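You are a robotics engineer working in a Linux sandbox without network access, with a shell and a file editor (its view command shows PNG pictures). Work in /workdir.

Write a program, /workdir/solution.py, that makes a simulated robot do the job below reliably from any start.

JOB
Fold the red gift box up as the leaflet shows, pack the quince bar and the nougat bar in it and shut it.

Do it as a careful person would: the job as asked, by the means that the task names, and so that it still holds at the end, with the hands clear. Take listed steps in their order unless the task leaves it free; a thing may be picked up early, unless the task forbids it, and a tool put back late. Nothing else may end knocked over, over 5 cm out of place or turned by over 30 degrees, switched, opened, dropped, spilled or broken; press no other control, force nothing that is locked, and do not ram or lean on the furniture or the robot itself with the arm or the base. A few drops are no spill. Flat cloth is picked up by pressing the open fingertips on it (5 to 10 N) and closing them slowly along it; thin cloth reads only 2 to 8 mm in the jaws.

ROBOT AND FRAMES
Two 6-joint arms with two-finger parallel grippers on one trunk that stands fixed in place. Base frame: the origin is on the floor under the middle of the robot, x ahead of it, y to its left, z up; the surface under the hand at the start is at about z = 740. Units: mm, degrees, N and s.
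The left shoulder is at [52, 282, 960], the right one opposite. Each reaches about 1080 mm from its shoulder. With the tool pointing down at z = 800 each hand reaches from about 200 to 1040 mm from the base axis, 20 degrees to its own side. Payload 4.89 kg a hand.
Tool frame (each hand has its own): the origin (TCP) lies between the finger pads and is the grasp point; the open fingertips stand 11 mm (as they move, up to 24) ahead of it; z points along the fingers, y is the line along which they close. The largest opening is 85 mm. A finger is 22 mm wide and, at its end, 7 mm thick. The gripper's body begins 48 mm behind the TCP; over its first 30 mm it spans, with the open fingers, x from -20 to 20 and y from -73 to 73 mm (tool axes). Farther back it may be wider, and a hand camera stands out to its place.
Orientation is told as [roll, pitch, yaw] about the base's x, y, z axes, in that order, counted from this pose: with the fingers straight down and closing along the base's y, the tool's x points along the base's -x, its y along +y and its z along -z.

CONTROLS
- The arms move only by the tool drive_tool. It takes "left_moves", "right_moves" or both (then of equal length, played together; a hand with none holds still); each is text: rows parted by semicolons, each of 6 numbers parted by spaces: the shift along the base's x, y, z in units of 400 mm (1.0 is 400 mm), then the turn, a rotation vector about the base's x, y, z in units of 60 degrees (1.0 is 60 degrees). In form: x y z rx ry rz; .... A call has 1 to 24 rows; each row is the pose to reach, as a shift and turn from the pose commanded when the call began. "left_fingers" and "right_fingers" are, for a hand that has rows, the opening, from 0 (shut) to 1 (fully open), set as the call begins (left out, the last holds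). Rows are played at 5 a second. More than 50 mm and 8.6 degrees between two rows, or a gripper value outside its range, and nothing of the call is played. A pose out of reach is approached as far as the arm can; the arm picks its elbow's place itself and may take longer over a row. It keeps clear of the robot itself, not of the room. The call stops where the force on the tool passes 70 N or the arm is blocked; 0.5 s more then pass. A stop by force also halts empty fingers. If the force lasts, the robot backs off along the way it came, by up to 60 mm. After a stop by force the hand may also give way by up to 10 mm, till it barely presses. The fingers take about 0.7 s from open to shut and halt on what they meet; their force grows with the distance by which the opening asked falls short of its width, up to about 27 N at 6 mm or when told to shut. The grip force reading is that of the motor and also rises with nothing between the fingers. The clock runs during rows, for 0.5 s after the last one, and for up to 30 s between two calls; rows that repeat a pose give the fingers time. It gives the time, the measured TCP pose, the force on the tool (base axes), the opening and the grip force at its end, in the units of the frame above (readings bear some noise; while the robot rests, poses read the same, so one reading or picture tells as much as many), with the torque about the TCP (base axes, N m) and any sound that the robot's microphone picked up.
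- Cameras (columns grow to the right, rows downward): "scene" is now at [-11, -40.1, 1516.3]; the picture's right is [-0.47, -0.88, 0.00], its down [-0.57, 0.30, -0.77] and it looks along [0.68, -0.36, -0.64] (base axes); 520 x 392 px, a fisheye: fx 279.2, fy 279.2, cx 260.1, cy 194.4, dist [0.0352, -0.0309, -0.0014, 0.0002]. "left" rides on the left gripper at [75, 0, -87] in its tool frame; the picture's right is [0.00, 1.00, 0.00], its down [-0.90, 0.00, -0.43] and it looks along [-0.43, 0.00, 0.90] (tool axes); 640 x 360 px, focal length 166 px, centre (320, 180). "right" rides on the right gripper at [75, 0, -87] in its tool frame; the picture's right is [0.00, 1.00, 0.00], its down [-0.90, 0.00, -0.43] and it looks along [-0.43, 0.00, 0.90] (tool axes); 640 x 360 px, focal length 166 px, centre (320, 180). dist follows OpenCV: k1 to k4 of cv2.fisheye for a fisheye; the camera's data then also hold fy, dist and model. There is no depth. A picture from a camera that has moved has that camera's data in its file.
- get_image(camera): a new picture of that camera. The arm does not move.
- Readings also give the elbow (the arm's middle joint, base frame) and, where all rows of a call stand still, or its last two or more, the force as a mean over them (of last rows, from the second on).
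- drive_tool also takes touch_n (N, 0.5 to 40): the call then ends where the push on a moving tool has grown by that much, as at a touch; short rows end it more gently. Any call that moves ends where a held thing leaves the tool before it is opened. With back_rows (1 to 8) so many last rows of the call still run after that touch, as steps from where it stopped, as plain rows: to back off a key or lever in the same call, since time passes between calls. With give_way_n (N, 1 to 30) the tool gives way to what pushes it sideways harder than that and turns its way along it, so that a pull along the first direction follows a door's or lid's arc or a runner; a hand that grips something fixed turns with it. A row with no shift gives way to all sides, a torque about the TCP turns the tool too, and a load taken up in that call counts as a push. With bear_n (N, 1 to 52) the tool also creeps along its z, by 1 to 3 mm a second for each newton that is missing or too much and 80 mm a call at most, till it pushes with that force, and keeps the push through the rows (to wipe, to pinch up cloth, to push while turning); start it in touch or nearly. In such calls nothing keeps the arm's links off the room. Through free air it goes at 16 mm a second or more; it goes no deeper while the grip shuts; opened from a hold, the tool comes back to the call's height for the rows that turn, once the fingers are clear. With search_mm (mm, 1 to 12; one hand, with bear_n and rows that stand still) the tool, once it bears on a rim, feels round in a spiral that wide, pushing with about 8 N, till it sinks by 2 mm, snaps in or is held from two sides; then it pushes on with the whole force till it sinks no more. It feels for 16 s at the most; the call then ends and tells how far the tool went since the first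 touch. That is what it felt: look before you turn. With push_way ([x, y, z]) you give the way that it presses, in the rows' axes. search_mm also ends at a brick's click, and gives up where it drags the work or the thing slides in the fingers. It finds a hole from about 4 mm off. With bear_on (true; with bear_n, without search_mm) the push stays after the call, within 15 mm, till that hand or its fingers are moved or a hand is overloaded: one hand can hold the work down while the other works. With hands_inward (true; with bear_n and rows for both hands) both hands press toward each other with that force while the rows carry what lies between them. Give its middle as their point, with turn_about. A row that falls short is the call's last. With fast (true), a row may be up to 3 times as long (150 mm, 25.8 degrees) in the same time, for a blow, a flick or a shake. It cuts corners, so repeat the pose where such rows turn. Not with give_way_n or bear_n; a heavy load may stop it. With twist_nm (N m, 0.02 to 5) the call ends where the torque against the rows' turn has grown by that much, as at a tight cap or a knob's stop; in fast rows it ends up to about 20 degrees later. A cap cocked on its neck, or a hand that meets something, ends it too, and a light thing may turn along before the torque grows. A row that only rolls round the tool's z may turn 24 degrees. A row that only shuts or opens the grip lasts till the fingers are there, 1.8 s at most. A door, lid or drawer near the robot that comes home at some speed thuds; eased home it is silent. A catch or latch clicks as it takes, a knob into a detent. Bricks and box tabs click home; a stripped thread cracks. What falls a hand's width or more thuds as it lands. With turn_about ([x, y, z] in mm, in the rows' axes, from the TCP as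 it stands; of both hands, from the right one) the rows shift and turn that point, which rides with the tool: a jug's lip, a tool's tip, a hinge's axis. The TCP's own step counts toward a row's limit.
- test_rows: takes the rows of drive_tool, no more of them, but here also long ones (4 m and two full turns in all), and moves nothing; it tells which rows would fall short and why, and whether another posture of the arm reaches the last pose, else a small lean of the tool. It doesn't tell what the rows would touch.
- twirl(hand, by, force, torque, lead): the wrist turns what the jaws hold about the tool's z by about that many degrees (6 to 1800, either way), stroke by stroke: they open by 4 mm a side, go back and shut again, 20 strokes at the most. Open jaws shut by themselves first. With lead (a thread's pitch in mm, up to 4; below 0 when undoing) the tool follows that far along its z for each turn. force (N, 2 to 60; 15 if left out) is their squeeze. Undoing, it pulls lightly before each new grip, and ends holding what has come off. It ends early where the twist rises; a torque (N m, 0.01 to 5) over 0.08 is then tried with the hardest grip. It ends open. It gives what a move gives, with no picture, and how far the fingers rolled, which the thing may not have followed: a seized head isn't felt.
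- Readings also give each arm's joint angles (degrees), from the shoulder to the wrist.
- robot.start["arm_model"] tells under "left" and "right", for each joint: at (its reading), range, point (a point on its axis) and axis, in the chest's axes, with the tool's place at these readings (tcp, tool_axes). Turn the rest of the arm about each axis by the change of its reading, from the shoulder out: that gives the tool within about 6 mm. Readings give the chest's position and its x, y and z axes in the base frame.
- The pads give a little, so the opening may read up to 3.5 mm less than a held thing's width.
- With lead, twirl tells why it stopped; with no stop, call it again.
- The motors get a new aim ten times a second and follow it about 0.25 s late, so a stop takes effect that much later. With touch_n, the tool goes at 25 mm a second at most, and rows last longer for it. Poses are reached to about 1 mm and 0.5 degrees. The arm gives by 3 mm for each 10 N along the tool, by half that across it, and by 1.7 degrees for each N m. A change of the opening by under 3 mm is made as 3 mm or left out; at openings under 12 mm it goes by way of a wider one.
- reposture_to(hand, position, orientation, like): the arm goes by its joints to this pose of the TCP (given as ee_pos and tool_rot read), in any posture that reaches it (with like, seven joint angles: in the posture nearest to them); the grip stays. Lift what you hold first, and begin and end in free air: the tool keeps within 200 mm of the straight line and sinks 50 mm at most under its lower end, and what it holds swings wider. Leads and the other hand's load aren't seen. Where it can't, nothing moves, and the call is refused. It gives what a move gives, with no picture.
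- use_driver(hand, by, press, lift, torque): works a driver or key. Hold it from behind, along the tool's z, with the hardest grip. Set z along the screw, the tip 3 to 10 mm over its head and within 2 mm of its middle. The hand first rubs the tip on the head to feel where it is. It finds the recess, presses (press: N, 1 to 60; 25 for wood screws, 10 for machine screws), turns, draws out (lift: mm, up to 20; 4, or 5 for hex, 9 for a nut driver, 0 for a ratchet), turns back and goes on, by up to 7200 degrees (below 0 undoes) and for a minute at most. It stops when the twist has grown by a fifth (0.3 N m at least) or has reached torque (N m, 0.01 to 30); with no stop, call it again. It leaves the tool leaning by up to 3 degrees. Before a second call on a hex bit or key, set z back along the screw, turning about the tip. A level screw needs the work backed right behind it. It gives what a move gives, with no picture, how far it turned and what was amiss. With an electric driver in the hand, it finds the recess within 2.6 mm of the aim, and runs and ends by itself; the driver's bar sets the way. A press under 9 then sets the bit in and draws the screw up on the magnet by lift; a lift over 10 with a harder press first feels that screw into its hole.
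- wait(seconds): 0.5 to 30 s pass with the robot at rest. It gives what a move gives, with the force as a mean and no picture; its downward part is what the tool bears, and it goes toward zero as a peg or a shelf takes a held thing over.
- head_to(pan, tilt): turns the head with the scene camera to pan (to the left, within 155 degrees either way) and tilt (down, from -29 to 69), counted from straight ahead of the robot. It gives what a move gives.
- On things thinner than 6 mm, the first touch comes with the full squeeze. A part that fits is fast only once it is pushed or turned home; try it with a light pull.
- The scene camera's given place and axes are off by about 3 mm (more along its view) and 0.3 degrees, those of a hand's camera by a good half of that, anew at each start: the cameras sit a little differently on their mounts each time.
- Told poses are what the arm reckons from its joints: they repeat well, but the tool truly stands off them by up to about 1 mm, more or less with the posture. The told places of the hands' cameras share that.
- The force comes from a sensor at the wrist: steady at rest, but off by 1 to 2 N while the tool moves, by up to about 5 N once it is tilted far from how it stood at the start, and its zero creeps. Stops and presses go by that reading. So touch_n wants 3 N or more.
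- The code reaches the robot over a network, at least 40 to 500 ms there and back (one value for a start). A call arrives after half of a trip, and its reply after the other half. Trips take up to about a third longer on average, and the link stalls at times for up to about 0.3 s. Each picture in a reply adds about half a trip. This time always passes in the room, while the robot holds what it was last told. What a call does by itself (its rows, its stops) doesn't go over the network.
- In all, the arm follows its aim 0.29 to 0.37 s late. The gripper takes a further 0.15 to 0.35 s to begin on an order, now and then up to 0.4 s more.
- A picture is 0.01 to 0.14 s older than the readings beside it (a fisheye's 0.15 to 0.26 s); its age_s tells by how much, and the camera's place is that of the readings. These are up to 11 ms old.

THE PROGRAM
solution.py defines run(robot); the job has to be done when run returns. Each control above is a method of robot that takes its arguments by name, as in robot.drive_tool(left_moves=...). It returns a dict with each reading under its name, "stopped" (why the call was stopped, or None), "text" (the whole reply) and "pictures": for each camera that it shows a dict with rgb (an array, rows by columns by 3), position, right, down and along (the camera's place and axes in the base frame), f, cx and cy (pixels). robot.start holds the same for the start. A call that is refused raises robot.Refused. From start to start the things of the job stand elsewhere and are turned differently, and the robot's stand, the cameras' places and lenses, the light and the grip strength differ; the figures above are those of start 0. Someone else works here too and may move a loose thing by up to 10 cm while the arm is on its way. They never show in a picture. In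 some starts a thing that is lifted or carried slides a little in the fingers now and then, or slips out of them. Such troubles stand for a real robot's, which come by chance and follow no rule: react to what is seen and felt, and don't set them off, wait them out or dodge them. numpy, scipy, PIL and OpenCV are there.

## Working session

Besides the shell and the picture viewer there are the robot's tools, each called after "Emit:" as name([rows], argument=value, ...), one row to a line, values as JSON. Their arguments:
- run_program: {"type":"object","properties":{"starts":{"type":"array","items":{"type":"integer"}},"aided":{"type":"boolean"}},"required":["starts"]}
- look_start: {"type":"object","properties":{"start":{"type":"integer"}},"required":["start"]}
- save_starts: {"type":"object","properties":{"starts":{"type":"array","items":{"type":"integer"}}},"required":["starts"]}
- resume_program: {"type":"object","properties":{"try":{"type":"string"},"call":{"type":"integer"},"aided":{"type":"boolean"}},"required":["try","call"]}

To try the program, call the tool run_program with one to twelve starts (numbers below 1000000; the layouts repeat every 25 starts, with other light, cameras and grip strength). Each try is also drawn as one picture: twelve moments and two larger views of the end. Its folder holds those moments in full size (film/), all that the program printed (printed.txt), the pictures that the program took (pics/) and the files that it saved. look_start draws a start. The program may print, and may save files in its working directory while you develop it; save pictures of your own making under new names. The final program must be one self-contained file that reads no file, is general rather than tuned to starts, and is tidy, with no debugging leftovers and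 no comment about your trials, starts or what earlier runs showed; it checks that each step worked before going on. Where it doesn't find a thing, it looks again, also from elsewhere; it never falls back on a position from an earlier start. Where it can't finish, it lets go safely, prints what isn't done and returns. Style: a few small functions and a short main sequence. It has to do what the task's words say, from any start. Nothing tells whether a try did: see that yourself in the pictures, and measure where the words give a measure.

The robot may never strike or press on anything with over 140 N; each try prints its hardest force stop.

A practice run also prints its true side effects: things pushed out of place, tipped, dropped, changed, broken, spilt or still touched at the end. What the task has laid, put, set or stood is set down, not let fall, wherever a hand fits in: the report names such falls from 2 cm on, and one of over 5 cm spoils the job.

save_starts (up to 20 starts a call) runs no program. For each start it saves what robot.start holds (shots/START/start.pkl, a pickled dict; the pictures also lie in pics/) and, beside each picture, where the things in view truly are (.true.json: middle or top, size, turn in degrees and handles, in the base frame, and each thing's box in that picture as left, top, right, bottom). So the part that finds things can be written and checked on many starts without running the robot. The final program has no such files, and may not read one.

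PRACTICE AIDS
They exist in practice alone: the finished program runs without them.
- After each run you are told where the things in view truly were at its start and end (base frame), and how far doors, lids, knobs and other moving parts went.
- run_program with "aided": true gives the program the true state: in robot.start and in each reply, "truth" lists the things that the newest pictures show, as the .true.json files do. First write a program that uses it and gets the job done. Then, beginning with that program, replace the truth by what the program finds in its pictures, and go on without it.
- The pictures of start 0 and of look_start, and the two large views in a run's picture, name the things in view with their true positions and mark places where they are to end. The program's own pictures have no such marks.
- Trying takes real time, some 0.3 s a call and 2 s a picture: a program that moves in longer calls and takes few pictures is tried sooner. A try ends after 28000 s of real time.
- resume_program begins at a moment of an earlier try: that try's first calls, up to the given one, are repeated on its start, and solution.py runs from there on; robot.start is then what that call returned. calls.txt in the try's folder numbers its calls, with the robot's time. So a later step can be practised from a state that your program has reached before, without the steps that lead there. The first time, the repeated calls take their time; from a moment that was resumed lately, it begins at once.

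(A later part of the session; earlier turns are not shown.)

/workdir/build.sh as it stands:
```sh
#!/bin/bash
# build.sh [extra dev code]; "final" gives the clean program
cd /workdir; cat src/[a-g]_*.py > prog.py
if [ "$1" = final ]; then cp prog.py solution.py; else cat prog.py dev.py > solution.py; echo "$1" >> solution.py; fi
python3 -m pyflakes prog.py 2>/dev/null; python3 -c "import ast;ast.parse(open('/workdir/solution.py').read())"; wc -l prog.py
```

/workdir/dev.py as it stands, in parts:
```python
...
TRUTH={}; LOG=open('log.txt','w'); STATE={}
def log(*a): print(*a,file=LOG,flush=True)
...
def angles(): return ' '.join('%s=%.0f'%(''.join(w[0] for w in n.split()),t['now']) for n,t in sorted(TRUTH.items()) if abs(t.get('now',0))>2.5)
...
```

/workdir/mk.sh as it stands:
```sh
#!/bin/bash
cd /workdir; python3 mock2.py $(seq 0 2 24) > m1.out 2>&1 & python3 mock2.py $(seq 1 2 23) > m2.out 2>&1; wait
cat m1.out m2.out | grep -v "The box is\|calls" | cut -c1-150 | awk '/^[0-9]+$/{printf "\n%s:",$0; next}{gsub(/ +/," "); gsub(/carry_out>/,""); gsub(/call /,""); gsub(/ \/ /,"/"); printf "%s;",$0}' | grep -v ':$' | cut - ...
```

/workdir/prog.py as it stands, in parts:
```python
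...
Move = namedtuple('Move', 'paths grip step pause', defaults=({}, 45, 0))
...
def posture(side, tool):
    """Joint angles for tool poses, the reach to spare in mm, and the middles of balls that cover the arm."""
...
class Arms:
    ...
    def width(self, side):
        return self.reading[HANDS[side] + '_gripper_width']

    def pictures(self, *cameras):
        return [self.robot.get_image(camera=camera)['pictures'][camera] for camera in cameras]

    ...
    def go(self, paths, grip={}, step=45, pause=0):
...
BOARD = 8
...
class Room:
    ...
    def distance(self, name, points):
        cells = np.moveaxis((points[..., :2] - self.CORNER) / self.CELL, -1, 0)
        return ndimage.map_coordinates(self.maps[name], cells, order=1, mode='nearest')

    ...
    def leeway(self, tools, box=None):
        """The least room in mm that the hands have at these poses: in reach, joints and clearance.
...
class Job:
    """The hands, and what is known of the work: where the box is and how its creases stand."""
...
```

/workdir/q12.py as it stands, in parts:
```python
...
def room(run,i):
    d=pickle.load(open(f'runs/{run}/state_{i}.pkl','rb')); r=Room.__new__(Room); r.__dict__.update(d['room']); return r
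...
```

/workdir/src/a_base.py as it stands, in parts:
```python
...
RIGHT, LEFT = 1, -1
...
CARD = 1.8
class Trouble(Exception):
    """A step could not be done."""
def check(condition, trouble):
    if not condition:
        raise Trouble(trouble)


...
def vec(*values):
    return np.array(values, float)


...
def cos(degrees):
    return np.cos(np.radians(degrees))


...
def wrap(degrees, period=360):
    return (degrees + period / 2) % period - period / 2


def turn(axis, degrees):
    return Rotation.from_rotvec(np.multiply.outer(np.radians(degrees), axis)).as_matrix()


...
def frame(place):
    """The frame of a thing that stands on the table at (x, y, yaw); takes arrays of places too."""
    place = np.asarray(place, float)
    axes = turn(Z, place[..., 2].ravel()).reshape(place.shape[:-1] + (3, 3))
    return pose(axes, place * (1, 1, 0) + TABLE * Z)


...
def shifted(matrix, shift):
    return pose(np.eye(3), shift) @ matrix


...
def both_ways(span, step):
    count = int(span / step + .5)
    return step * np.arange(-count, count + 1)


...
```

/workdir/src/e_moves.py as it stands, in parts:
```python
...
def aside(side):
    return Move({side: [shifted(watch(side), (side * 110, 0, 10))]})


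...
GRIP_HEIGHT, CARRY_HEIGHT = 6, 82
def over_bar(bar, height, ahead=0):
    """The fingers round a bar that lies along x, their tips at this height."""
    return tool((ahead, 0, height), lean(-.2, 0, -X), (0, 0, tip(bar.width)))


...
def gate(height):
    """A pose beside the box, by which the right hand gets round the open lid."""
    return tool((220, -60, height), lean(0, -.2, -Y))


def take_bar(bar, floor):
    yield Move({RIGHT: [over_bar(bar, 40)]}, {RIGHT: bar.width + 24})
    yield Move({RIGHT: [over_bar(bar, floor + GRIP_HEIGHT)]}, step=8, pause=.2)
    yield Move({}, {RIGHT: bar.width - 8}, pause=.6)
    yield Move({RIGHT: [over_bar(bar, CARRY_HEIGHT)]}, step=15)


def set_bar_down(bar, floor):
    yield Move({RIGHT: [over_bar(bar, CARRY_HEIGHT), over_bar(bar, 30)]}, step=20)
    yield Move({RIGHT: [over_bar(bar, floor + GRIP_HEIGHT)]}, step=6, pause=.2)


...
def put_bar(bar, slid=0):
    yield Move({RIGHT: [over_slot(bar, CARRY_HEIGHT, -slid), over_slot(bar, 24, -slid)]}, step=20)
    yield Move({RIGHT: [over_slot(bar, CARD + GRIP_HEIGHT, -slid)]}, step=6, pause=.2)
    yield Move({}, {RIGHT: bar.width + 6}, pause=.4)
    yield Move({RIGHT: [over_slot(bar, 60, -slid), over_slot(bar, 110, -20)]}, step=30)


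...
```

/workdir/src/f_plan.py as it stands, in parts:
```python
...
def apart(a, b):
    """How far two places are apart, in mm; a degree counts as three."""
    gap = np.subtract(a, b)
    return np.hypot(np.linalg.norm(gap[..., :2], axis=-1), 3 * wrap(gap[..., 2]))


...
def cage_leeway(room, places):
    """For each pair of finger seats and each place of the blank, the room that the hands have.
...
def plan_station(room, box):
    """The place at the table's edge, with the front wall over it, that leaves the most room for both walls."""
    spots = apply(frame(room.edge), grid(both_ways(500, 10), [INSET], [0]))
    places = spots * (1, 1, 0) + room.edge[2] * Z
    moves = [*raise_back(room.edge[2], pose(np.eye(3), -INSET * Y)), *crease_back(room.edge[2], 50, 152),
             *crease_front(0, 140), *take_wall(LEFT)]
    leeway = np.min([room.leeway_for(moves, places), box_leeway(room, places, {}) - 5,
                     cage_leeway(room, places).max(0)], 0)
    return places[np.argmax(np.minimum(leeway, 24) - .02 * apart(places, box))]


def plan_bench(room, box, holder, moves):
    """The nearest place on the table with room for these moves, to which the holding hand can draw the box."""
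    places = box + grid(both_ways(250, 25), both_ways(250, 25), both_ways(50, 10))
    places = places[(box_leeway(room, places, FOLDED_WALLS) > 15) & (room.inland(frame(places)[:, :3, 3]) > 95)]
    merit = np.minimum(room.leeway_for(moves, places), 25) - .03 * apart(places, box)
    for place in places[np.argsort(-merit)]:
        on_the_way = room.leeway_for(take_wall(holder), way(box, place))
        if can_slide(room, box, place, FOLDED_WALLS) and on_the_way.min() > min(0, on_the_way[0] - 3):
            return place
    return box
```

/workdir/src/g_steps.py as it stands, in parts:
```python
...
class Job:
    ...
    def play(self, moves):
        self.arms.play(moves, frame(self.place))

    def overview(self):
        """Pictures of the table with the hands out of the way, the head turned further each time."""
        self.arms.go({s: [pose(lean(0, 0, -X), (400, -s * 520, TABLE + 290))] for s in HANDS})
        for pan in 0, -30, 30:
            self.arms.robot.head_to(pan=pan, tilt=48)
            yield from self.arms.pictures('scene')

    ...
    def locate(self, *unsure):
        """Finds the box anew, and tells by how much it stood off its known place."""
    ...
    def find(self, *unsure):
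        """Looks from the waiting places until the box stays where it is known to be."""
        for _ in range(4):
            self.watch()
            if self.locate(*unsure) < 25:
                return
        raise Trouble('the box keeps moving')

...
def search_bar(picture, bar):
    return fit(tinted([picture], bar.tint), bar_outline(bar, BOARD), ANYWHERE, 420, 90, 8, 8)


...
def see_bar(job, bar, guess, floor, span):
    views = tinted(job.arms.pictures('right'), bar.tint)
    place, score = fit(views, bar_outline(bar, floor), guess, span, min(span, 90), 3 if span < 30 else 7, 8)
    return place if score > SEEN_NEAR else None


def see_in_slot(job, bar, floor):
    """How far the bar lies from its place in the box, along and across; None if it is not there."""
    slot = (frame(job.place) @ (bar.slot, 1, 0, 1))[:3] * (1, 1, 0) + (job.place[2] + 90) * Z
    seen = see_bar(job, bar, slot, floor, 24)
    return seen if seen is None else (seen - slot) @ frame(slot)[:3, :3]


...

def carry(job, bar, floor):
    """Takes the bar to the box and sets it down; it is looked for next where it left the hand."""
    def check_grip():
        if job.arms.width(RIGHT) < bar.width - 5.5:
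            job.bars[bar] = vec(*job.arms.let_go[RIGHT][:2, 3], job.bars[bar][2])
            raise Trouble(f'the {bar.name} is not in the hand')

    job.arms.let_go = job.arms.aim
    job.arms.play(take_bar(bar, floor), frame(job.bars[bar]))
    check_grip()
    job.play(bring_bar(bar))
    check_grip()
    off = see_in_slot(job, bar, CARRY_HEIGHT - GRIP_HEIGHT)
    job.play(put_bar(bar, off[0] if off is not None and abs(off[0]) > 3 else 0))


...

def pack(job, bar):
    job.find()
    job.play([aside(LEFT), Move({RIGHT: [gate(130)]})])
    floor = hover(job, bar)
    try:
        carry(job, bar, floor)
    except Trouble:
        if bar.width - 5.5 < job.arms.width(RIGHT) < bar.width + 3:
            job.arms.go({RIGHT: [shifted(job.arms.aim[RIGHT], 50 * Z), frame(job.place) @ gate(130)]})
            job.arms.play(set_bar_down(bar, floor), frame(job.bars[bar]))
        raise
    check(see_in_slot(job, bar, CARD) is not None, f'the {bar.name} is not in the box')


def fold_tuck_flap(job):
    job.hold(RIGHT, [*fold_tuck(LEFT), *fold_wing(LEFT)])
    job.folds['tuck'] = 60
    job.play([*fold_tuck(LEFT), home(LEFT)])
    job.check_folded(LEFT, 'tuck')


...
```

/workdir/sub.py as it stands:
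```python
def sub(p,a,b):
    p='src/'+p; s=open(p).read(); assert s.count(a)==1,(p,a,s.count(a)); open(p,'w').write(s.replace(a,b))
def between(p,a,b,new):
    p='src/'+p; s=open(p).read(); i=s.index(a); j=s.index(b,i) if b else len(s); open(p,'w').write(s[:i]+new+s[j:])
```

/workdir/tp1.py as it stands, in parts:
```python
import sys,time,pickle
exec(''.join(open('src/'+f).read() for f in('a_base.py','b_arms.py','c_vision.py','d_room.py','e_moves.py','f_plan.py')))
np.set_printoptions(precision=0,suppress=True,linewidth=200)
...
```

```bash
cd /workdir && python3 tp1.py 2>&1 | cut -c1-170
```

```text
0 [ 759.   97. -157.] st [ 674.  178. -135.] (25, 'ltable0', 13) -> [ 700.  156. -145.] w+1f+1 28 -> [ 674.  178. -135.] w+1w+1 48 4.0
1 [731. 124. -25.] st [ 650.  210. -135.] (17, 'pair6-13', 26) -> [717.  89. -34.] f+1w+1 24 -> [ 662.  187. -116.] f+1w+1 26 -> [ 650.  210. -135.] w+1w+1 71 5.8
2 [ 707.   56. -102.] st [ 668.  163. -135.] (25, 'ltable0', 13) -> [ 668.  163. -135.] w+1w+1 71 2.0
3 [ 691.   93. -160.] st [ 682.  175. -135.] (25, 'ltable0', 13) -> [ 682.  175. -135.] w+1w+1 25 2.0
4 [ 801.  239. -172.] st [ 683.  249. -134.] (-1, 'rgap2', 14) -> [ 735.  250. -150.] w+1f-1 24 -> [ 683.  249. -134.] w+1w+1 28 4.3
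5 [775. 216. -46.] st [664. 128. -90.] (-6, 'rjoint2', 4) -> [680. 194. -82.] f+1w+1 12 -> [664. 128. -90.] w+1w+1 10 4.2
6 [681. -30. -64.] st [ 694.  113. -135.] (24, 'rgap4', 14) -> [ 694.  113. -135.] w+1w+1 49 1.9
7 [ 769.  100. -149.] st [ 734.  153. -135.] (14, 'rgap2', 14) -> [ 707.  115. -151.] w+1f+1 23 -> [ 734.  153. -135.] w+1w+1 22 4.1
8 [692.  79. -53.] st [ 671.  232. -135.] (6, 'pair6-13', 26) -> [ 704.  214. -107.] f+1w+1 32 -> [ 671.  232. -135.] w+1w+1 58 4.3
9 [820. 145. -12.] st [ 684.  244. -135.] (0, 'pair6-13', 26) -> [759. 105. -27.] f+1l+1 5 -> [ 711.  228. -105.] f+1w+1 25 -> [ 684.  244. -135.] w+1w+1 37 5.7
10 [ 775.  -39. -139.] st [ 733.  154. -135.] (25, 'ltable0', 13) -> [ 699.   87. -148.] w+1f+1 27 -> [ 733.  154. -135.] w+1w+1 21 3.7
11 [ 703.  223. -128.] st [ 619.  249. -135.] (3, 'rgap0', 14) -> [ 619.  249. -135.] w+1w+1 43 1.9
12 [ 773.   22. -134.] st [ 736.  160. -135.] (23, 'rgap2', 7) -> [ 699.  103. -150.] w+1f+1 23 -> [ 736.  160. -135.] w+1w+1 23 3.8
13 [ 764.   14. -177.] st [ 682.  179. -135.] (25, 'ltable0', 13) -> [ 700.  128. -183.] w-1w+1 17 -> [ 682.  179. -135.] w+1w+1 27 4.0
14 [780. 149.  63.] st [ 643.  215. -135.] (14, 'rgap2', 14) -> [791. 159. 126.] w+1f+1 43 -> [632. 228. 182.] w+1w+1 27 -> [ 643.  215. -135.] w+1w+1 34 7.7
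15 [ 726.  197. -105.] st [ 634.  199. -135.] (21, 'rgap2', 7) -> [ 634.  199. -135.] w+1w+1 42 2.0
16 [664. 102. -21.] st [ 619.  188. -135.] (14, 'rgap2', 14) -> [681.  42. -35.] f+1w+1 23 -> [645. 136. -96.] f-1w+1 34 -> [ 619.  188. -135.] w+1w+1 49 6.2
17 [ 747.  171. -156.] st [ 613.  256. -135.] (5, 'pair6-13', 26) -> [ 696.  202. -147.] w+1f+1 58 -> [ 613.  256. -135.] w+1w+1 57 3.7
18 [ 803.  122. -137.] st [ 723.  218. -135.] (9, 'pair6-13', 26) -> [ 742.  200. -148.] w+1f+1 28 -> [ 723.  218. -135.] w+1w+1 19 3.5
19 [722. 109. 150.] st [ 651.  209. -136.] (15, 'pair6-13', 26) -> [701. 137. 178.] w+1w+1 35 -> [ 651.  209. -136.] w+1w+1 30 3.7
20 [ 724.  121. -117.] st [ 651.  207. -135.] (14, 'rgap2', 14) -> [ 651.  207. -135.] w+1w+1 50 1.9
21 [ 698.   91. -123.] st [ 630.  187. -135.] (14, 'rgap2', 14) -> [ 630.  187. -135.] w+1w+1 55 2.0
22 [ 790.   65. -139.] st [ 713.  200. -135.] (17, 'pair6-13', 26) -> [ 721.  135. -137.] w+1f+1 27 -> [ 713.  200. -135.] w+1w+1 27 4.0
23 [ 743.  113. -158.] st [ 650.  209. -135.] (14, 'rgap2', 14) -> [ 714.  148. -150.] w+1f+1 71 -> [ 650.  209. -135.] w+1w+1 29 3.6
24 [778.  44. -23.] st [ 689.  180. -135.] (14, 'rgap2', 14) -> [ 710.  152. -112.] f-1w+1 19 -> [ 689.  180. -135.] w+1w+1 71 3.6
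```

```bash
cd /workdir && grep -c "not in the hand" runs/*/log.txt | grep -v ":0"; python3 - <<'EOF'
from sub import *
between('g_steps.py','def see_in_slot','def carry(','''def slot_of(job, bar):
    """The place in the box where the bar is to lie."""
    return vec(*(frame(job.place) @ (bar.slot, 1, 0, 1))[:2], job.place[2] + 90)


def off_slot(job, bar, place):
    """How far a place is from the bar's slot: along it, across it and in turn."""
    slot = slot_of(job, bar)
    return wrap((place - slot) @ frame(slot)[:3, :3], vec(1e6, 1e6, 180))


def is_packed(job, bar):
    return np.all(np.abs(off_slot(job, bar, job.bars[bar])) < (10, 8, 8))


def hover(job, bar):
    """Brings the right hand over the bar, and returns the height of what the bar lies on."""
    for _ in range(5):
        place = job.bars[bar]
        options = place + np.outer((0, 180), Z)
        hovers = frame(options) @ over_bar(bar, 100)
        if np.linalg.norm((place - job.place)[:2]) < 80:
            floor, merit = CARD, cos(options[:, 2] - slot_of(job, bar)[2])
        else:
            floor = BOARD if job.room.distance('low', place[None])[0] < 0 else 0
            rolls = posture(RIGHT, hovers)[0][:, 5] - posture(RIGHT, job.arms.aim[RIGHT])[0][5]
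            merit = np.minimum(job.room.leeway({RIGHT: hovers}), 20) - .05 * np.abs(rolls)
        guess = options[merit.argmax()]
        job.arms.go({RIGHT: [hovers[merit.argmax()]]}, {RIGHT: 85}, pause=.2)
        seen = see_bar(job, bar, guess, floor, 140)
        if seen is None:
            job.bars[bar] = max((search_bar(picture, bar) for picture in job.overview()), key=lambda found: found[1])[0]
            raise Trouble(f'the {bar.name} is not where it was')
        job.bars[bar] = vec(*seen[:2], guess[2] + wrap(seen[2] - guess[2], 180))
        if apart(job.bars[bar], guess) < 12:
            return floor
    raise Trouble(f'the {bar.name} keeps moving')


''')
sub('g_steps.py','''    off = see_in_slot(job, bar, CARRY_HEIGHT - GRIP_HEIGHT)
    job.play(put_bar(bar, off[0] if off is not None and abs(off[0]) > 3 else 0))
''','''    held = see_bar(job, bar, slot_of(job, bar), CARRY_HEIGHT - GRIP_HEIGHT, 24)
    slid = 0 if held is None else off_slot(job, bar, held)[0]
    job.play(put_bar(bar, slid if abs(slid) > 3 else 0))
''')
between('g_steps.py','def pack(','def fold_tuck_flap','''def pack(job, bar):
    job.find()
    job.play([aside(LEFT), Move({RIGHT: [gate(130)]})])
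    floor = hover(job, bar)
    if is_packed(job, bar):
        return
    try:
        carry(job, bar, floor)
    except Trouble:
        if bar.width - 5.5 < job.arms.width(RIGHT) < bar.width + 3:
            job.arms.go({RIGHT: [shifted(job.arms.aim[RIGHT], 50 * Z), frame(job.place) @ gate(130)]})
            job.arms.play(set_bar_down(bar, floor), frame(job.bars[bar]))
        raise
    seen = see_bar(job, bar, slot_of(job, bar), CARD, 24)
    job.bars[bar] = slot_of(job, bar) if seen is None else seen
    job.locate()
    check(seen is not None and is_packed(job, bar), f'the {bar.name} does not lie in its place in the box')


''')
sub('e_moves.py','{RIGHT: bar.width + 24}','{RIGHT: bar.width + 18}')
EOF
./build.sh; grep -n "see_bar\|see_in_slot" mock2.py dev.py | cut -c1-120
```

```text
runs/031_start0/log.txt:1
runs/041_start69/log.txt:1
1290 prog.py
mock2.py:44:    S.STEPS[0]=('s',survey); S.Job.look=lambda s:0; S.Job.pictures=[]; S.Job.locate=lambda s,*u:0; S.refind_
dev.py:64:traced('see_bar',lambda a,r:[a[1].name,r,[(t['centre'],t['yaw'],t.get('tilt')) for n,t in TRUTH.items() if n==
```

```bash
cd /workdir && grep -B4 -A9 "not in the hand" runs/041_start69/log.txt | cut -c1-190;  grep -B3 -A6 "not in the hand" runs/031_start0/log.txt | cut -c1-190; cat runs/041_start69/printed.txt
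```

```text
#9 pack the quince bar call 242
  t489 at [ 699.  180. -117.] moved 6 q0.38 err [-0.2  4.   0.1] bw=90 fw=89 liw=88 low=90 lwt=92 rfe=90 riw=91 row=90 rwt=88
   see_bar quince bar [ 468.  -121.1  -53.9] [([466.0, -120.0, 757.0], 126.0, 0)] w 85.2
   >> 504.9 stopped in row 5 (right hand): the held thing left the tool; the commanded pose is now the measured one
TROUBLE Trouble('the quince bar is not in the hand') call 255
#9 pack the quince bar call 257
  t512 at [ 699.  181. -117.] moved 1 q0.39 err [-0.4  3.9 -0.3] bw=90 fw=89 liw=88 low=90 lwt=92 riw=91 row=90 rwt=88
   see_bar quince bar [ 467.4 -120.   -54.8] [([466.0, -119.0, 757.0], 125.0, 0)] w 85.2
   see_bar quince bar [712.2 204.5 -27.6] [([710.0, 205.0, 825.0], 153.0, 0)] w 40.0
   >> 534.4 the right forearm leant on something, up to 7 N
   see_bar quince bar [713.9 203.5 -26.5] [([710.0, 205.0, 751.0], 153.0, 0)] w 46.0
#10 pack the nougat bar call 276
  t540 at [ 701.  181. -116.] moved 4 q0.39 err [-0.8  3.8 -0.3] 
   see_bar nougat bar [ 397.4 -166.7  -60.5] [([396.0, -165.0, 756.0], 119.0, 0)] w 85.2
   see_bar quince bar [ 459.7 -170.3   32.3] [([460.0, -170.0, 757.0], -148.0, 0)] w 85.2
   see_bar quince bar [ 459.7 -170.    32. ] [([460.0, -170.0, 757.0], -148.0, 0)] w 85.2
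   >> 466.9 stopped in row 5 (right hand): the held thing left the tool; the commanded pose is now the measured one
TROUBLE Trouble('the quince bar is not in the hand') call 235
#9 pack the quince bar call 237
  t474 at [ 712.  129. -106.] moved 1 q0.43 err [0.  1.7 0.6] bw=91 fw=90 liw=89 low=90 lwt=91 riw=90 row=90 rwt=90
   see_bar quince bar [ 459.2 -171.1   31.6] [([460.0, -170.0, 757.0], -149.0, 0)] w 85.2
   see_bar quince bar [721.2 154.7 -16.7] [([721.0, 155.0, 825.0], 164.0, 0)] w 40.0
   see_bar quince bar [720.9 155.4 -16.4] [([721.0, 155.0, 751.0], 164.0, 0)] w 46.4
#10 pack the nougat bar call 256
Trying to pack the quince bar: the quince bar is not in the hand.
The box is folded, packed and shut.
```

```bash
cd /workdir && python3 - <<'EOF'
from sub import *
sub('f_plan.py','both_ways(50, 10))','both_ways(70, 10))')
sub('f_plan.py','''cage_leeway(room, places).max(0)], 0)''','''cage_leeway(room, places).max(0) - 2], 0)''')
EOF
cat >> dev.py <<'EOF'
_play=Job.play
def play(self,moves):
    if getattr(moves,'__name__','')!='raise_back' or not TRUTH: return _play(self,moves)
    for i,m in enumerate(moves):
        _play(self,[m])
        if i==3:
            self.arms.pictures('right'); inv=np.linalg.inv(frame(self.place))
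            if 'red gift box' in TRUTH and 'back wall' in TRUTH:
                a,b=[(inv@(*TRUTH[n]['centre'],1))[:3] for n in('red gift box','back wall')]; t=np.degrees(np.arctan2(*(b-a)[[2,1]]))
                log('   rocked %.0f edge true %.1f est %.1f'%(t,a[1]-(a[2]-.7)/np.tan(np.radians(t))+.6,(inv@frame(self.room.edge))[1,3]),angles())
Job.play=play
EOF
./build.sh; time ./mk.sh
```

```text
1290 prog.py

4: 34 crease_wall 8/8 (-1, 'rgap2'); 57 fold_ears>hold>take 8/8 (0, 'pair6-13'); 58 fold_ears>hold>take 1/4 (0, 'pair6-13');
5: 20 start_back_wall 8/8 (-6, 'rjoint2'); 21 start_back_wall 10/10 (2, 'rreach0'); 25 start_back_wall 6/14 (3, 'rgap2'); 34 crease_wall 7/8 (-2, 'rgap2'); 35 crease_wall 4/20 (-6, 'rjoint2');
9: 3 start_back_wall>slide_to_edge>slide 10/11 (0, 'lreach0'); 4 start_back_wall>slide_to_edge>slide 1/3 (2, 'lreach0'); 67 fold_ears>hold>take 8/8 (0, 'pair6-13'); 68 fold_ears>hold>take 1/4 (0, 'pair6-13');
real	7m0.726s
user	12m39.288s
sys	0m37.466s
```

Emit:
run_program(starts=[79,80,83,84,86,89,92,93,99,91], aided=true)

```text
start 79: the program ran to its end; ended at 266 s after 121 calls; force stops 0; side effects: none; picture: runs/045_start79/film.png
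truly, at the start (base frame, mm): red gift box middle [801.0, 239.0, 741.0], turned -172.0 degrees; quince bar middle [627.0, -59.0, 757.0], turned 77.0 degrees; red gift box inside top [801.0, 235.0, 742.0], turned -172.0 degrees; nougat bar middle [547.0, -36.0, 756.0], turned 70.0 degrees; sweets board middle [587.0, -48.0, 744.0], turned 74.0 degrees; red gift box right front ear middle [677.0, 307.0, 741.0], turned to -0.0 degrees (shut 90.0, open 0.0); red gift box tuck flap middle [834.0, -12.0, 741.0], turned to -0.0 degrees (shut 90.0, open 0.0); red gift box right lid wing middle [719.0, 54.0, 741.0], turned to 0.0 degrees (shut 90.0, open 0.0); red gift box front wall middle [789.0, 324.0, 741.0], turned to 0.0 degrees (shut 90.0, open 0.0); red gift box right outer wall middle [681.0, 223.0, 741.0], turned to -0.0 degrees (shut 90.0, open 0.0); red gift box lid middle [823.0, 69.0, 741.0], turned to -0.0 degrees (shut 90.0, open 0.0); red gift box right wall top middle [649.0, 218.0, 741.0], turned to 0.0 degrees (shut 90.0, open 0.0); gift box leaflet middle [1035.0, -153.0, 873.0], turned -148.0 degrees; red gift box right inner wall middle [617.0, 214.0, 741.0], turned to 0.0 degrees (shut 90.0, open 0.0); red gift box left front ear middle [902.0, 337.0, 741.0], turned to -0.0 degrees (shut 90.0, open 0.0); red gift box right back ear middle [700.0, 140.0, 741.0], turned to 0.0 degrees (shut 90.0, open 0.0)
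truly, at the end (base frame, mm): red gift box middle [690.0, 249.0, 741.0], turned -135.0 degrees; quince bar middle [627.0, -59.0, 757.0], turned 77.0 degrees; red gift box inside top [692.0, 246.0, 742.0], turned -135.0 degrees; nougat bar middle [547.0, -36.0, 756.0], turned 70.0 degrees; red gift box left lid wing middle [810.0, 277.0, 857.0], turned to 0.0 degrees (shut 90.0, open 0.0); red gift box tuck flap middle [740.0, 198.0, 937.0], turned to -0.0 degrees (shut 90.0, open 0.0); red gift box left front ear middle [729.0, 370.0, 769.0], turned to -0.7 degrees (shut 90.0, open 0.0); red gift box lid middle [735.0, 203.0, 856.0], turned to -0.3 degrees (shut 90.0, open 0.0); red gift box right front ear middle [569.0, 210.0, 769.0], turned to -0.7 degrees (shut 90.0, open 0.0); red gift box right lid wing middle [661.0, 128.0, 857.0], turned to 0.0 degrees (shut 90.0, open 0.0); red gift box front wall middle [649.0, 289.0, 771.0], turned to 86.8 degrees (shut 90.0, open 0.0); red gift box left back ear middle [813.0, 285.0, 769.0], turned to -8.0 degrees (shut 90.0, open 0.0); red gift box left outer wall middle [775.0, 334.0, 741.0], turned to -0.0 degrees (shut 90.0, open 0.0); red gift box left wall top middle [798.0, 357.0, 741.0], turned to 0.0 degrees (shut 90.0, open 0.0); red gift box left inner wall middle [820.0, 380.0, 741.0], turned to 0.0 degrees (shut 90.0, open 0.0); red gift box right outer wall middle [604.0, 163.0, 741.0], turned to -0.0 degrees (shut 90.0, open 0.0)
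truly, parts that move: red gift box right front ear turns from 90 (shut) to 0 (open) degrees: -0 at the start, -9.5 to 0.2 on the way, -0.7 at the end; red gift box tuck flap turns from 90 (shut) to 0 (open) degrees: -0 at the start, -0 to -0 on the way, -0 at the end; red gift box right lid wing turns from 90 (shut) to 0 (open) degrees: 0 at the start, 0 to 0 on the way, 0 at the end; red gift box front wall turns from 90 (shut) to 0 (open) degrees: 0 at the start, -14.8 to 145.4 on the way, 86.8 at the end; red gift box right outer wall turns from 90 (shut) to 0 (open) degrees: -0 at the start, -0 to -0 on the way, -0 at the end; red gift box lid turns from 90 (shut) to 0 (open) degrees: -0 at the start, -2.4 to 0.4 on the way, -0.3 at the end; red gift box right wall top turns from 90 (shut) to 0 (open) degrees: 0 at the start, 0 to 0.6 on the way, 0.6 at the end; red gift box right inner wall turns from 90 (shut) to 0 (open) degrees: 0 at the start, 0 to 0 on the way, -0 at the end
Trying to fold the right ears in: an arm was in its own way.
Trying to fold the right ears in: an arm was in its own way.
Trying to fold the right ears in: an arm was in its own way.
Trying to fold the right ears in: an arm was in its own way.
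Trying to fold the right ears in: an arm was in its own way.
Not done: fold the right ears in, fold the left ears in, lock the left side wall, lock the right side wall, place the box for packing, pack the quince bar, pack the nougat bar, fold the tuck flap, fold the left wing, fold the right wing, place the box for shutting, shut the lid

start 80: the program ran to its end; ended at 896 s after 454 calls; force stops 0; side effects: quince bar was let fall 3 cm into its place; picture: runs/045_start80/film.png
truly, at the start (base frame, mm): red gift box middle [775.0, 216.0, 741.0], turned -46.0 degrees; quince bar middle [749.0, -221.0, 757.0], turned -17.0 degrees; red gift box inside top [778.0, 219.0, 742.0], turned -46.0 degrees; nougat bar middle [778.0, -142.0, 756.0], turned -24.0 degrees; red gift box left inner wall middle [647.0, 349.0, 741.0], turned to 0.0 degrees (shut 90.0, open 0.0); red gift box left wall top middle [669.0, 326.0, 741.0], turned to 0.0 degrees (shut 90.0, open 0.0); red gift box left outer wall middle [691.0, 303.0, 741.0], turned to -0.0 degrees (shut 90.0, open 0.0); red gift box left front ear middle [636.0, 239.0, 741.0], turned to -0.0 degrees (shut 90.0, open 0.0); red gift box left back ear middle [757.0, 356.0, 741.0], turned to 0.0 degrees (shut 90.0, open 0.0); red gift box front wall middle [714.0, 157.0, 741.0], turned to 0.0 degrees (shut 90.0, open 0.0); red gift box left lid wing middle [826.0, 412.0, 741.0], turned to 0.0 degrees (shut 90.0, open 0.0); red gift box back wall middle [837.0, 276.0, 741.0], turned to -0.0 degrees (shut 90.0, open 0.0); red gift box lid middle [898.0, 335.0, 741.0], turned to 0.0 degrees (shut 90.0, open 0.0); sweets board middle [763.0, -181.0, 744.0], turned -20.0 degrees; red gift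 box right front ear middle [793.0, 76.0, 741.0], turned to -0.0 degrees (shut 90.0, open 0.0); red gift box right outer wall middle [859.0, 129.0, 741.0], turned to -0.0 degrees (shut 90.0, open 0.0)
truly, at the end (base frame, mm): red gift box middle [701.0, 196.0, 741.0], turned -73.0 degrees; quince bar middle [689.0, 219.0, 751.0], turned 12.0 degrees; nougat bar middle [718.0, 133.0, 750.0], turned 16.0 degrees; red gift box right lid wing middle [721.0, 116.0, 807.0], turned to 87.9 degrees (shut 90.0, open 0.0); red gift box left lid wing middle [673.0, 273.0, 807.0], turned to 91.4 degrees (shut 90.0, open 0.0); red gift box tuck flap middle [655.0, 182.0, 825.0], turned to 103.7 degrees (shut 90.0, open 0.0); red gift box right wall top middle [727.0, 112.0, 801.0], turned to 90.0 degrees (shut 90.0, open 0.0); red gift box left wall top middle [675.0, 281.0, 801.0], turned to 89.6 degrees (shut 90.0, open 0.0); red gift box lid middle [708.0, 199.0, 826.0], turned to 63.2 degrees (shut 90.0, open 0.0); red gift box right outer wall middle [728.0, 109.0, 771.0], turned to 89.6 degrees (shut 90.0, open 0.0); red gift box left outer wall middle [674.0, 283.0, 771.0], turned to 89.6 degrees (shut 90.0, open 0.0); red gift box front wall middle [647.0, 180.0, 771.0], turned to 90.1 degrees (shut 90.0, open 0.0); sweets board middle [763.0, -181.0, 744.0], turned -20.0 degrees
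truly, parts that move: red gift box left inner wall turns from 90 (shut) to 0 (open) degrees: 0 at the start, 0 to 103.2 on the way, 89.9 at the end; red gift box left wall top turns from 90 (shut) to 0 (open) degrees: 0 at the start, 0 to 102.5 on the way, 89.6 at the end; red gift box left outer wall turns from 90 (shut) to 0 (open) degrees: -0 at the start, -0 to 90.4 on the way, 89.6 at the end; red gift box left front ear turns from 90 (shut) to 0 (open) degrees: -0 at the start, -6.4 to 165 on the way, 89.5 at the end; red gift box left back ear turns from 90 (shut) to 0 (open) degrees: 0 at the start, -8.2 to 162 on the way, 89.5 at the end; red gift box front wall turns from 90 (shut) to 0 (open) degrees: 0 at the start, -10.9 to 143.8 on the way, 90.1 at the end; red gift box left lid wing turns from 90 (shut) to 0 (open) degrees: 0 at the start, 0 to 172 on the way, 91.4 at the end; red gift box back wall turns from 90 (shut) to 0 (open) degrees: -0 at the start, -1.6 to 146.4 on the way, 89.7 at the end
Trying to shut the lid: the lid does not stay shut.
Trying to shut the lid: the lid does not stay shut.
Trying to shut the lid: the lid does not stay shut.
Trying to shut the lid: the lid does not stay shut.
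Trying to shut the lid: the lid does not stay shut.
Not done: shut the lid

start 83: the program ran to its end; ended at 182 s after 85 calls; force stops 3, the hardest at 123 N; side effects: none; picture: runs/045_start83/film.png
truly, at the start (base frame, mm): red gift box middle [692.0, 79.0, 741.0], turned -53.0 degrees; quince bar middle [536.0, -91.0, 757.0], turned 37.0 degrees; red gift box inside top [696.0, 82.0, 742.0], turned -53.0 degrees; nougat bar middle [489.0, -21.0, 756.0], turned 30.0 degrees; sweets board middle [512.0, -56.0, 744.0], turned 34.0 degrees; red gift box right front ear middle [692.0, -62.0, 741.0], turned to -0.0 degrees (shut 90.0, open 0.0); red gift box left inner wall middle [582.0, 228.0, 741.0], turned to -0.0 degrees (shut 90.0, open 0.0); red gift box left back ear middle [693.0, 220.0, 741.0], turned to 0.0 degrees (shut 90.0, open 0.0); red gift box left wall top middle [601.0, 202.0, 741.0], turned to -0.0 degrees (shut 90.0, open 0.0); red gift box left lid wing middle [768.0, 266.0, 741.0], turned to 0.0 degrees (shut 90.0, open 0.0); red gift box left outer wall middle [620.0, 176.0, 741.0], turned to -0.0 degrees (shut 90.0, open 0.0); red gift box front wall middle [624.0, 28.0, 741.0], turned to 0.0 degrees (shut 90.0, open 0.0); red gift box right outer wall middle [765.0, -18.0, 741.0], turned to -0.0 degrees (shut 90.0, open 0.0); red gift box right wall top middle [784.0, -44.0, 741.0], turned to 0.0 degrees (shut 90.0, open 0.0); red gift box right inner wall middle [803.0, -69.0, 741.0], turned to 0.0 degrees (shut 90.0, open 0.0); red gift box left front ear middle [557.0, 120.0, 741.0], turned to -0.0 degrees (shut 90.0, open 0.0)
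truly, at the end (base frame, mm): red gift box middle [700.0, 134.0, 796.0], turned -83.0 degrees; quince bar middle [536.0, -91.0, 757.0], turned 37.0 degrees; red gift box inside top [704.0, 134.0, 797.0], turned -83.0 degrees; nougat bar middle [489.0, -21.0, 756.0], turned 30.0 degrees; red gift box right front ear middle [628.0, 15.0, 788.0], turned to -27.5 degrees (shut 90.0, open 0.0); red gift box left lid wing middle [857.0, 256.0, 773.0], turned to 24.6 degrees (shut 90.0, open 0.0); red gift box left back ear middle [771.0, 255.0, 800.0], turned to 14.9 degrees (shut 90.0, open 0.0); red gift box right outer wall middle [712.0, 34.0, 767.0], turned to -71.2 degrees (shut 90.0, open 0.0); red gift box front wall middle [615.0, 124.0, 799.0], turned to 5.7 degrees (shut 90.0, open 0.0); red gift box right back ear middle [797.0, 31.0, 794.0], turned to 0.1 degrees (shut 90.0, open 0.0); red gift box lid middle [863.0, 153.0, 765.0], turned to -22.8 degrees (shut 90.0, open 0.0); red gift box back wall middle [785.0, 144.0, 793.0], turned to -5.0 degrees (shut 90.0, open 0.0); red gift box left wall top middle [682.0, 286.0, 798.0], turned to -0.1 degrees (shut 90.0, open 0.0); red gift box left outer wall middle [686.0, 254.0, 797.0], turned to 1.8 degrees (shut 90.0, open 0.0); red gift box left inner wall middle [679.0, 318.0, 799.0], turned to 0.2 degrees (shut 90.0, open 0.0); red gift box tuck flap middle [938.0, 161.0, 739.0], turned to 26.1 degrees (shut 90.0, open 0.0)
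truly, parts that move: red gift box right front ear turns from 90 (shut) to 0 (open) degrees: -0 at the start, -58.3 to 13.1 on the way, -27.5 at the end; red gift box left inner wall turns from 90 (shut) to 0 (open) degrees: -0 at the start, -0 to 0.2 on the way, 0.2 at the end; red gift box left back ear turns from 90 (shut) to 0 (open) degrees: 0 at the start, -5.4 to 14.9 on the way, 14.9 at the end; red gift box left wall top turns from 90 (shut) to 0 (open) degrees: -0 at the start, -0.1 to -0 on the way, -0.1 at the end; red gift box left lid wing turns from 90 (shut) to 0 (open) degrees: 0 at the start, 0 to 34.5 on the way, 24.6 at the end; red gift box left outer wall turns from 90 (shut) to 0 (open) degrees: -0 at the start, -0 to 2 on the way, 1.8 at the end; red gift box front wall turns from 90 (shut) to 0 (open) degrees: 0 at the start, 0 to 12.9 on the way, 5.7 at the end; red gift box right outer wall turns from 90 (shut) to 0 (open) degrees: -0 at the start, -71.2 to -0 on the way, -71.2 at the end
Trying to raise the back wall: stopped in row 13 (right hand): the force on the tool passed its limit at 123 N (the readings are from after the stop); the commanded pose is now the measured one.
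Trying to raise the back wall: the box is not to be seen.
Trying to raise the back wall: stopped in row 5 (right hand): the force on the tool passed its limit at 70 N (the readings are from after the stop); the commanded pose is now the measured one.
Trying to raise the back wall: stopped in row 7 (right hand): the force on the tool passed its limit at 72 N (the readings are from after the stop); the commanded pose is now the measured one.
Trying to raise the back wall: the box is not to be seen.
Not done: raise the back wall, crease the back wall, crease the front wall, fold the right ears in, fold the left ears in, lock the left side wall, lock the right side wall, place the box for packing, pack the quince bar, pack the nougat bar, fold the tuck flap, fold the left wing, fold the right wing, place the box for shutting, shut the lid

start 84: the program ran to its end; ended at 304 s after 136 calls; force stops 0; side effects: none; picture: runs/045_start84/film.png
truly, at the start (base frame, mm): red gift box middle [820.0, 145.0, 741.0], turned -12.0 degrees; quince bar middle [545.0, -23.0, 757.0], turned 114.0 degrees; red gift box inside top [821.0, 149.0, 742.0], turned -12.0 degrees; nougat bar middle [467.0, -53.0, 756.0], turned 107.0 degrees; red gift box left lid wing middle [754.0, 336.0, 741.0], turned to 0.0 degrees (shut 90.0, open 0.0); red gift box left back ear middle [727.0, 252.0, 741.0], turned to 0.0 degrees (shut 90.0, open 0.0); red gift box left inner wall middle [639.0, 184.0, 741.0], turned to 0.0 degrees (shut 90.0, open 0.0); red gift box left wall top middle [670.0, 177.0, 741.0], turned to 0.0 degrees (shut 90.0, open 0.0); red gift box left outer wall middle [702.0, 171.0, 741.0], turned to -0.0 degrees (shut 90.0, open 0.0);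 red gift box lid middle [856.0, 313.0, 741.0], turned to 0.0 degrees (shut 90.0, open 0.0); red gift box tuck flap middle [873.0, 393.0, 741.0], turned to -0.0 degrees (shut 90.0, open 0.0); red gift box back wall middle [838.0, 230.0, 741.0], turned to -0.0 degrees (shut 90.0, open 0.0); red gift box left front ear middle [692.0, 86.0, 741.0], turned to -0.0 degrees (shut 90.0, open 0.0); sweets board middle [506.0, -38.0, 744.0], turned 111.0 degrees; red gift box right lid wing middle [959.0, 292.0, 741.0], turned to 0.0 degrees (shut 90.0, open 0.0); red gift box front wall middle [802.0, 62.0, 741.0], turned to 0.0 degrees (shut 90.0, open 0.0)
truly, at the end (base frame, mm): red gift box middle [690.0, 251.0, 741.0], turned -135.0 degrees; quince bar middle [545.0, -23.0, 757.0], turned 114.0 degrees; red gift box inside top [692.0, 248.0, 742.0], turned -135.0 degrees; nougat bar middle [467.0, -53.0, 756.0], turned 107.0 degrees; red gift box left lid wing middle [811.0, 278.0, 857.0], turned to -0.0 degrees (shut 90.0, open 0.0); red gift box tuck flap middle [741.0, 199.0, 937.0], turned to -0.0 degrees (shut 90.0, open 0.0); red gift box left front ear middle [729.0, 372.0, 769.0], turned to -0.7 degrees (shut 90.0, open 0.0); red gift box right front ear middle [568.0, 213.0, 769.0], turned to -0.7 degrees (shut 90.0, open 0.0); red gift box lid middle [736.0, 204.0, 855.0], turned to -0.2 degrees (shut 90.0, open 0.0); red gift box right lid wing middle [661.0, 131.0, 857.0], turned to 0.4 degrees (shut 90.0, open 0.0); red gift box front wall middle [649.0, 292.0, 771.0], turned to 86.6 degrees (shut 90.0, open 0.0); red gift box left back ear middle [813.0, 287.0, 769.0], turned to -6.9 degrees (shut 90.0, open 0.0); red gift box left outer wall middle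 [776.0, 336.0, 741.0], turned to -0.0 degrees (shut 90.0, open 0.0); red gift box left wall top middle [799.0, 359.0, 741.0], turned to 0.2 degrees (shut 90.0, open 0.0); red gift box left inner wall middle [821.0, 381.0, 741.0], turned to 0.1 degrees (shut 90.0, open 0.0); red gift box right outer wall middle [603.0, 166.0, 741.0], turned to -0.0 degrees (shut 90.0, open 0.0)
truly, parts that move: red gift box left lid wing turns from 90 (shut) to 0 (open) degrees: 0 at the start, 0 to 0.4 on the way, -0 at the end; red gift box left back ear turns from 90 (shut) to 0 (open) degrees: 0 at the start, -6.9 to 0.5 on the way, -6.9 at the end; red gift box left inner wall turns from 90 (shut) to 0 (open) degrees: 0 at the start, 0 to 0.1 on the way, 0.1 at the end; red gift box left wall top turns from 90 (shut) to 0 (open) degrees: 0 at the start, 0 to 0.2 on the way, 0.2 at the end; red gift box left outer wall turns from 90 (shut) to 0 (open) degrees: -0 at the start, -0 to 0.2 on the way, -0 at the end; red gift box lid turns from 90 (shut) to 0 (open) degrees: 0 at the start, -1.5 to 0.4 on the way, -0.2 at the end; red gift box tuck flap turns from 90 (shut) to 0 (open) degrees: -0 at the start, -0 to -0 on the way, -0 at the end; red gift box back wall turns from 90 (shut) to 0 (open) degrees: -0 at the start, -1.7 to 145.7 on the way, 85.1 at the end
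Trying to fold the right ears in: an arm was in its own way.
Trying to fold the right ears in: an arm was in its own way.
Trying to fold the right ears in: an arm was in its own way.
Trying to fold the right ears in: an arm was in its own way.
Trying to fold the right ears in: an arm was in its own way.
Not done: fold the right ears in, fold the left ears in, lock the left side wall, lock the right side wall, place the box for packing, pack the quince bar, pack the nougat bar, fold the tuck flap, fold the left wing, fold the right wing, place the box for shutting, shut the lid

start 86: the program ran to its end; ended at 871 s after 482 calls; force stops 0; side effects: none; picture: runs/045_start86/film.png
truly, at the start (base frame, mm): red gift box middle [703.0, 223.0, 741.0], turned -128.0 degrees; quince bar middle [506.0, -113.0, 757.0], turned 9.0 degrees; red gift box inside top [706.0, 220.0, 742.0], turned -128.0 degrees; nougat bar middle [497.0, -29.0, 756.0], turned 2.0 degrees; sweets board middle [502.0, -71.0, 744.0], turned 6.0 degrees; red gift box left front ear middle [707.0, 364.0, 741.0], turned to -0.0 degrees (shut 90.0, open 0.0); red gift box right inner wall middle [588.0, 77.0, 741.0], turned to 0.0 degrees (shut 90.0, open 0.0); red gift box front wall middle [636.0, 276.0, 741.0], turned to 0.0 degrees (shut 90.0, open 0.0); red gift box right wall top middle [608.0, 102.0, 741.0], turned to 0.0 degrees (shut 90.0, open 0.0); red gift box left outer wall middle [778.0, 318.0, 741.0], turned to -0.0 degrees (shut 90.0, open 0.0); red gift box left wall top middle [798.0, 343.0, 741.0], turned to 0.0 degrees (shut 90.0, open 0.0); red gift box right back ear middle [699.0, 82.0, 741.0], turned to 0.0 degrees (shut 90.0, open 0.0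); red gift box left inner wall middle [818.0, 368.0, 741.0], turned to 0.0 degrees (shut 90.0, open 0.0); red gift box right outer wall middle [628.0, 128.0, 741.0], turned to -0.0 degrees (shut 90.0, open 0.0); red gift box right lid wing middle [773.0, 33.0, 741.0], turned to 0.0 degrees (shut 90.0, open 0.0); red gift box right front ear middle [567.0, 186.0, 741.0], turned to -0.0 degrees (shut 90.0, open 0.0)
truly, at the end (base frame, mm): red gift box middle [726.0, 290.0, 741.0], turned -66.0 degrees; quince bar middle [719.0, 308.0, 751.0], turned 22.0 degrees; red gift box inside top [729.0, 292.0, 742.0], turned -66.0 degrees; nougat bar middle [736.0, 253.0, 750.0], turned 21.0 degrees; red gift box right lid wing middle [823.0, 219.0, 857.0], turned to -1.5 degrees (shut 90.0, open 0.0); red gift box right wall top middle [763.0, 210.0, 801.0], turned to 90.0 degrees (shut 90.0, open 0.0); red gift box tuck flap middle [781.0, 315.0, 938.0], turned to 1.0 degrees (shut 90.0, open 0.0); red gift box lid middle [779.0, 314.0, 856.0], turned to -1.5 degrees (shut 90.0, open 0.0); red gift box right outer wall middle [763.0, 207.0, 771.0], turned to 89.6 degrees (shut 90.0, open 0.0); red gift box right inner wall middle [762.0, 212.0, 772.0], turned to 90.3 degrees (shut 90.0, open 0.0); red gift box front wall middle [675.0, 267.0, 771.0], turned to 89.9 degrees (shut 90.0, open 0.0); red gift box back wall middle [777.0, 314.0, 771.0], turned to 89.7 degrees (shut 90.0, open 0.0); red gift box left wall top middle [689.0, 371.0, 801.0], turned to 89.9 degrees (shut 90.0, open 0.0); red gift box left lid wing middle [735.0, 410.0, 857.0], turned to 0.0 degrees (shut 90.0, open 0.0); red gift box left inner wall middle [690.0, 369.0, 772.0], turned to 89.8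 degrees (shut 90.0, open 0.0); red gift box left outer wall middle [688.0, 373.0, 771.0], turned to 89.6 degrees (shut 90.0, open 0.0)
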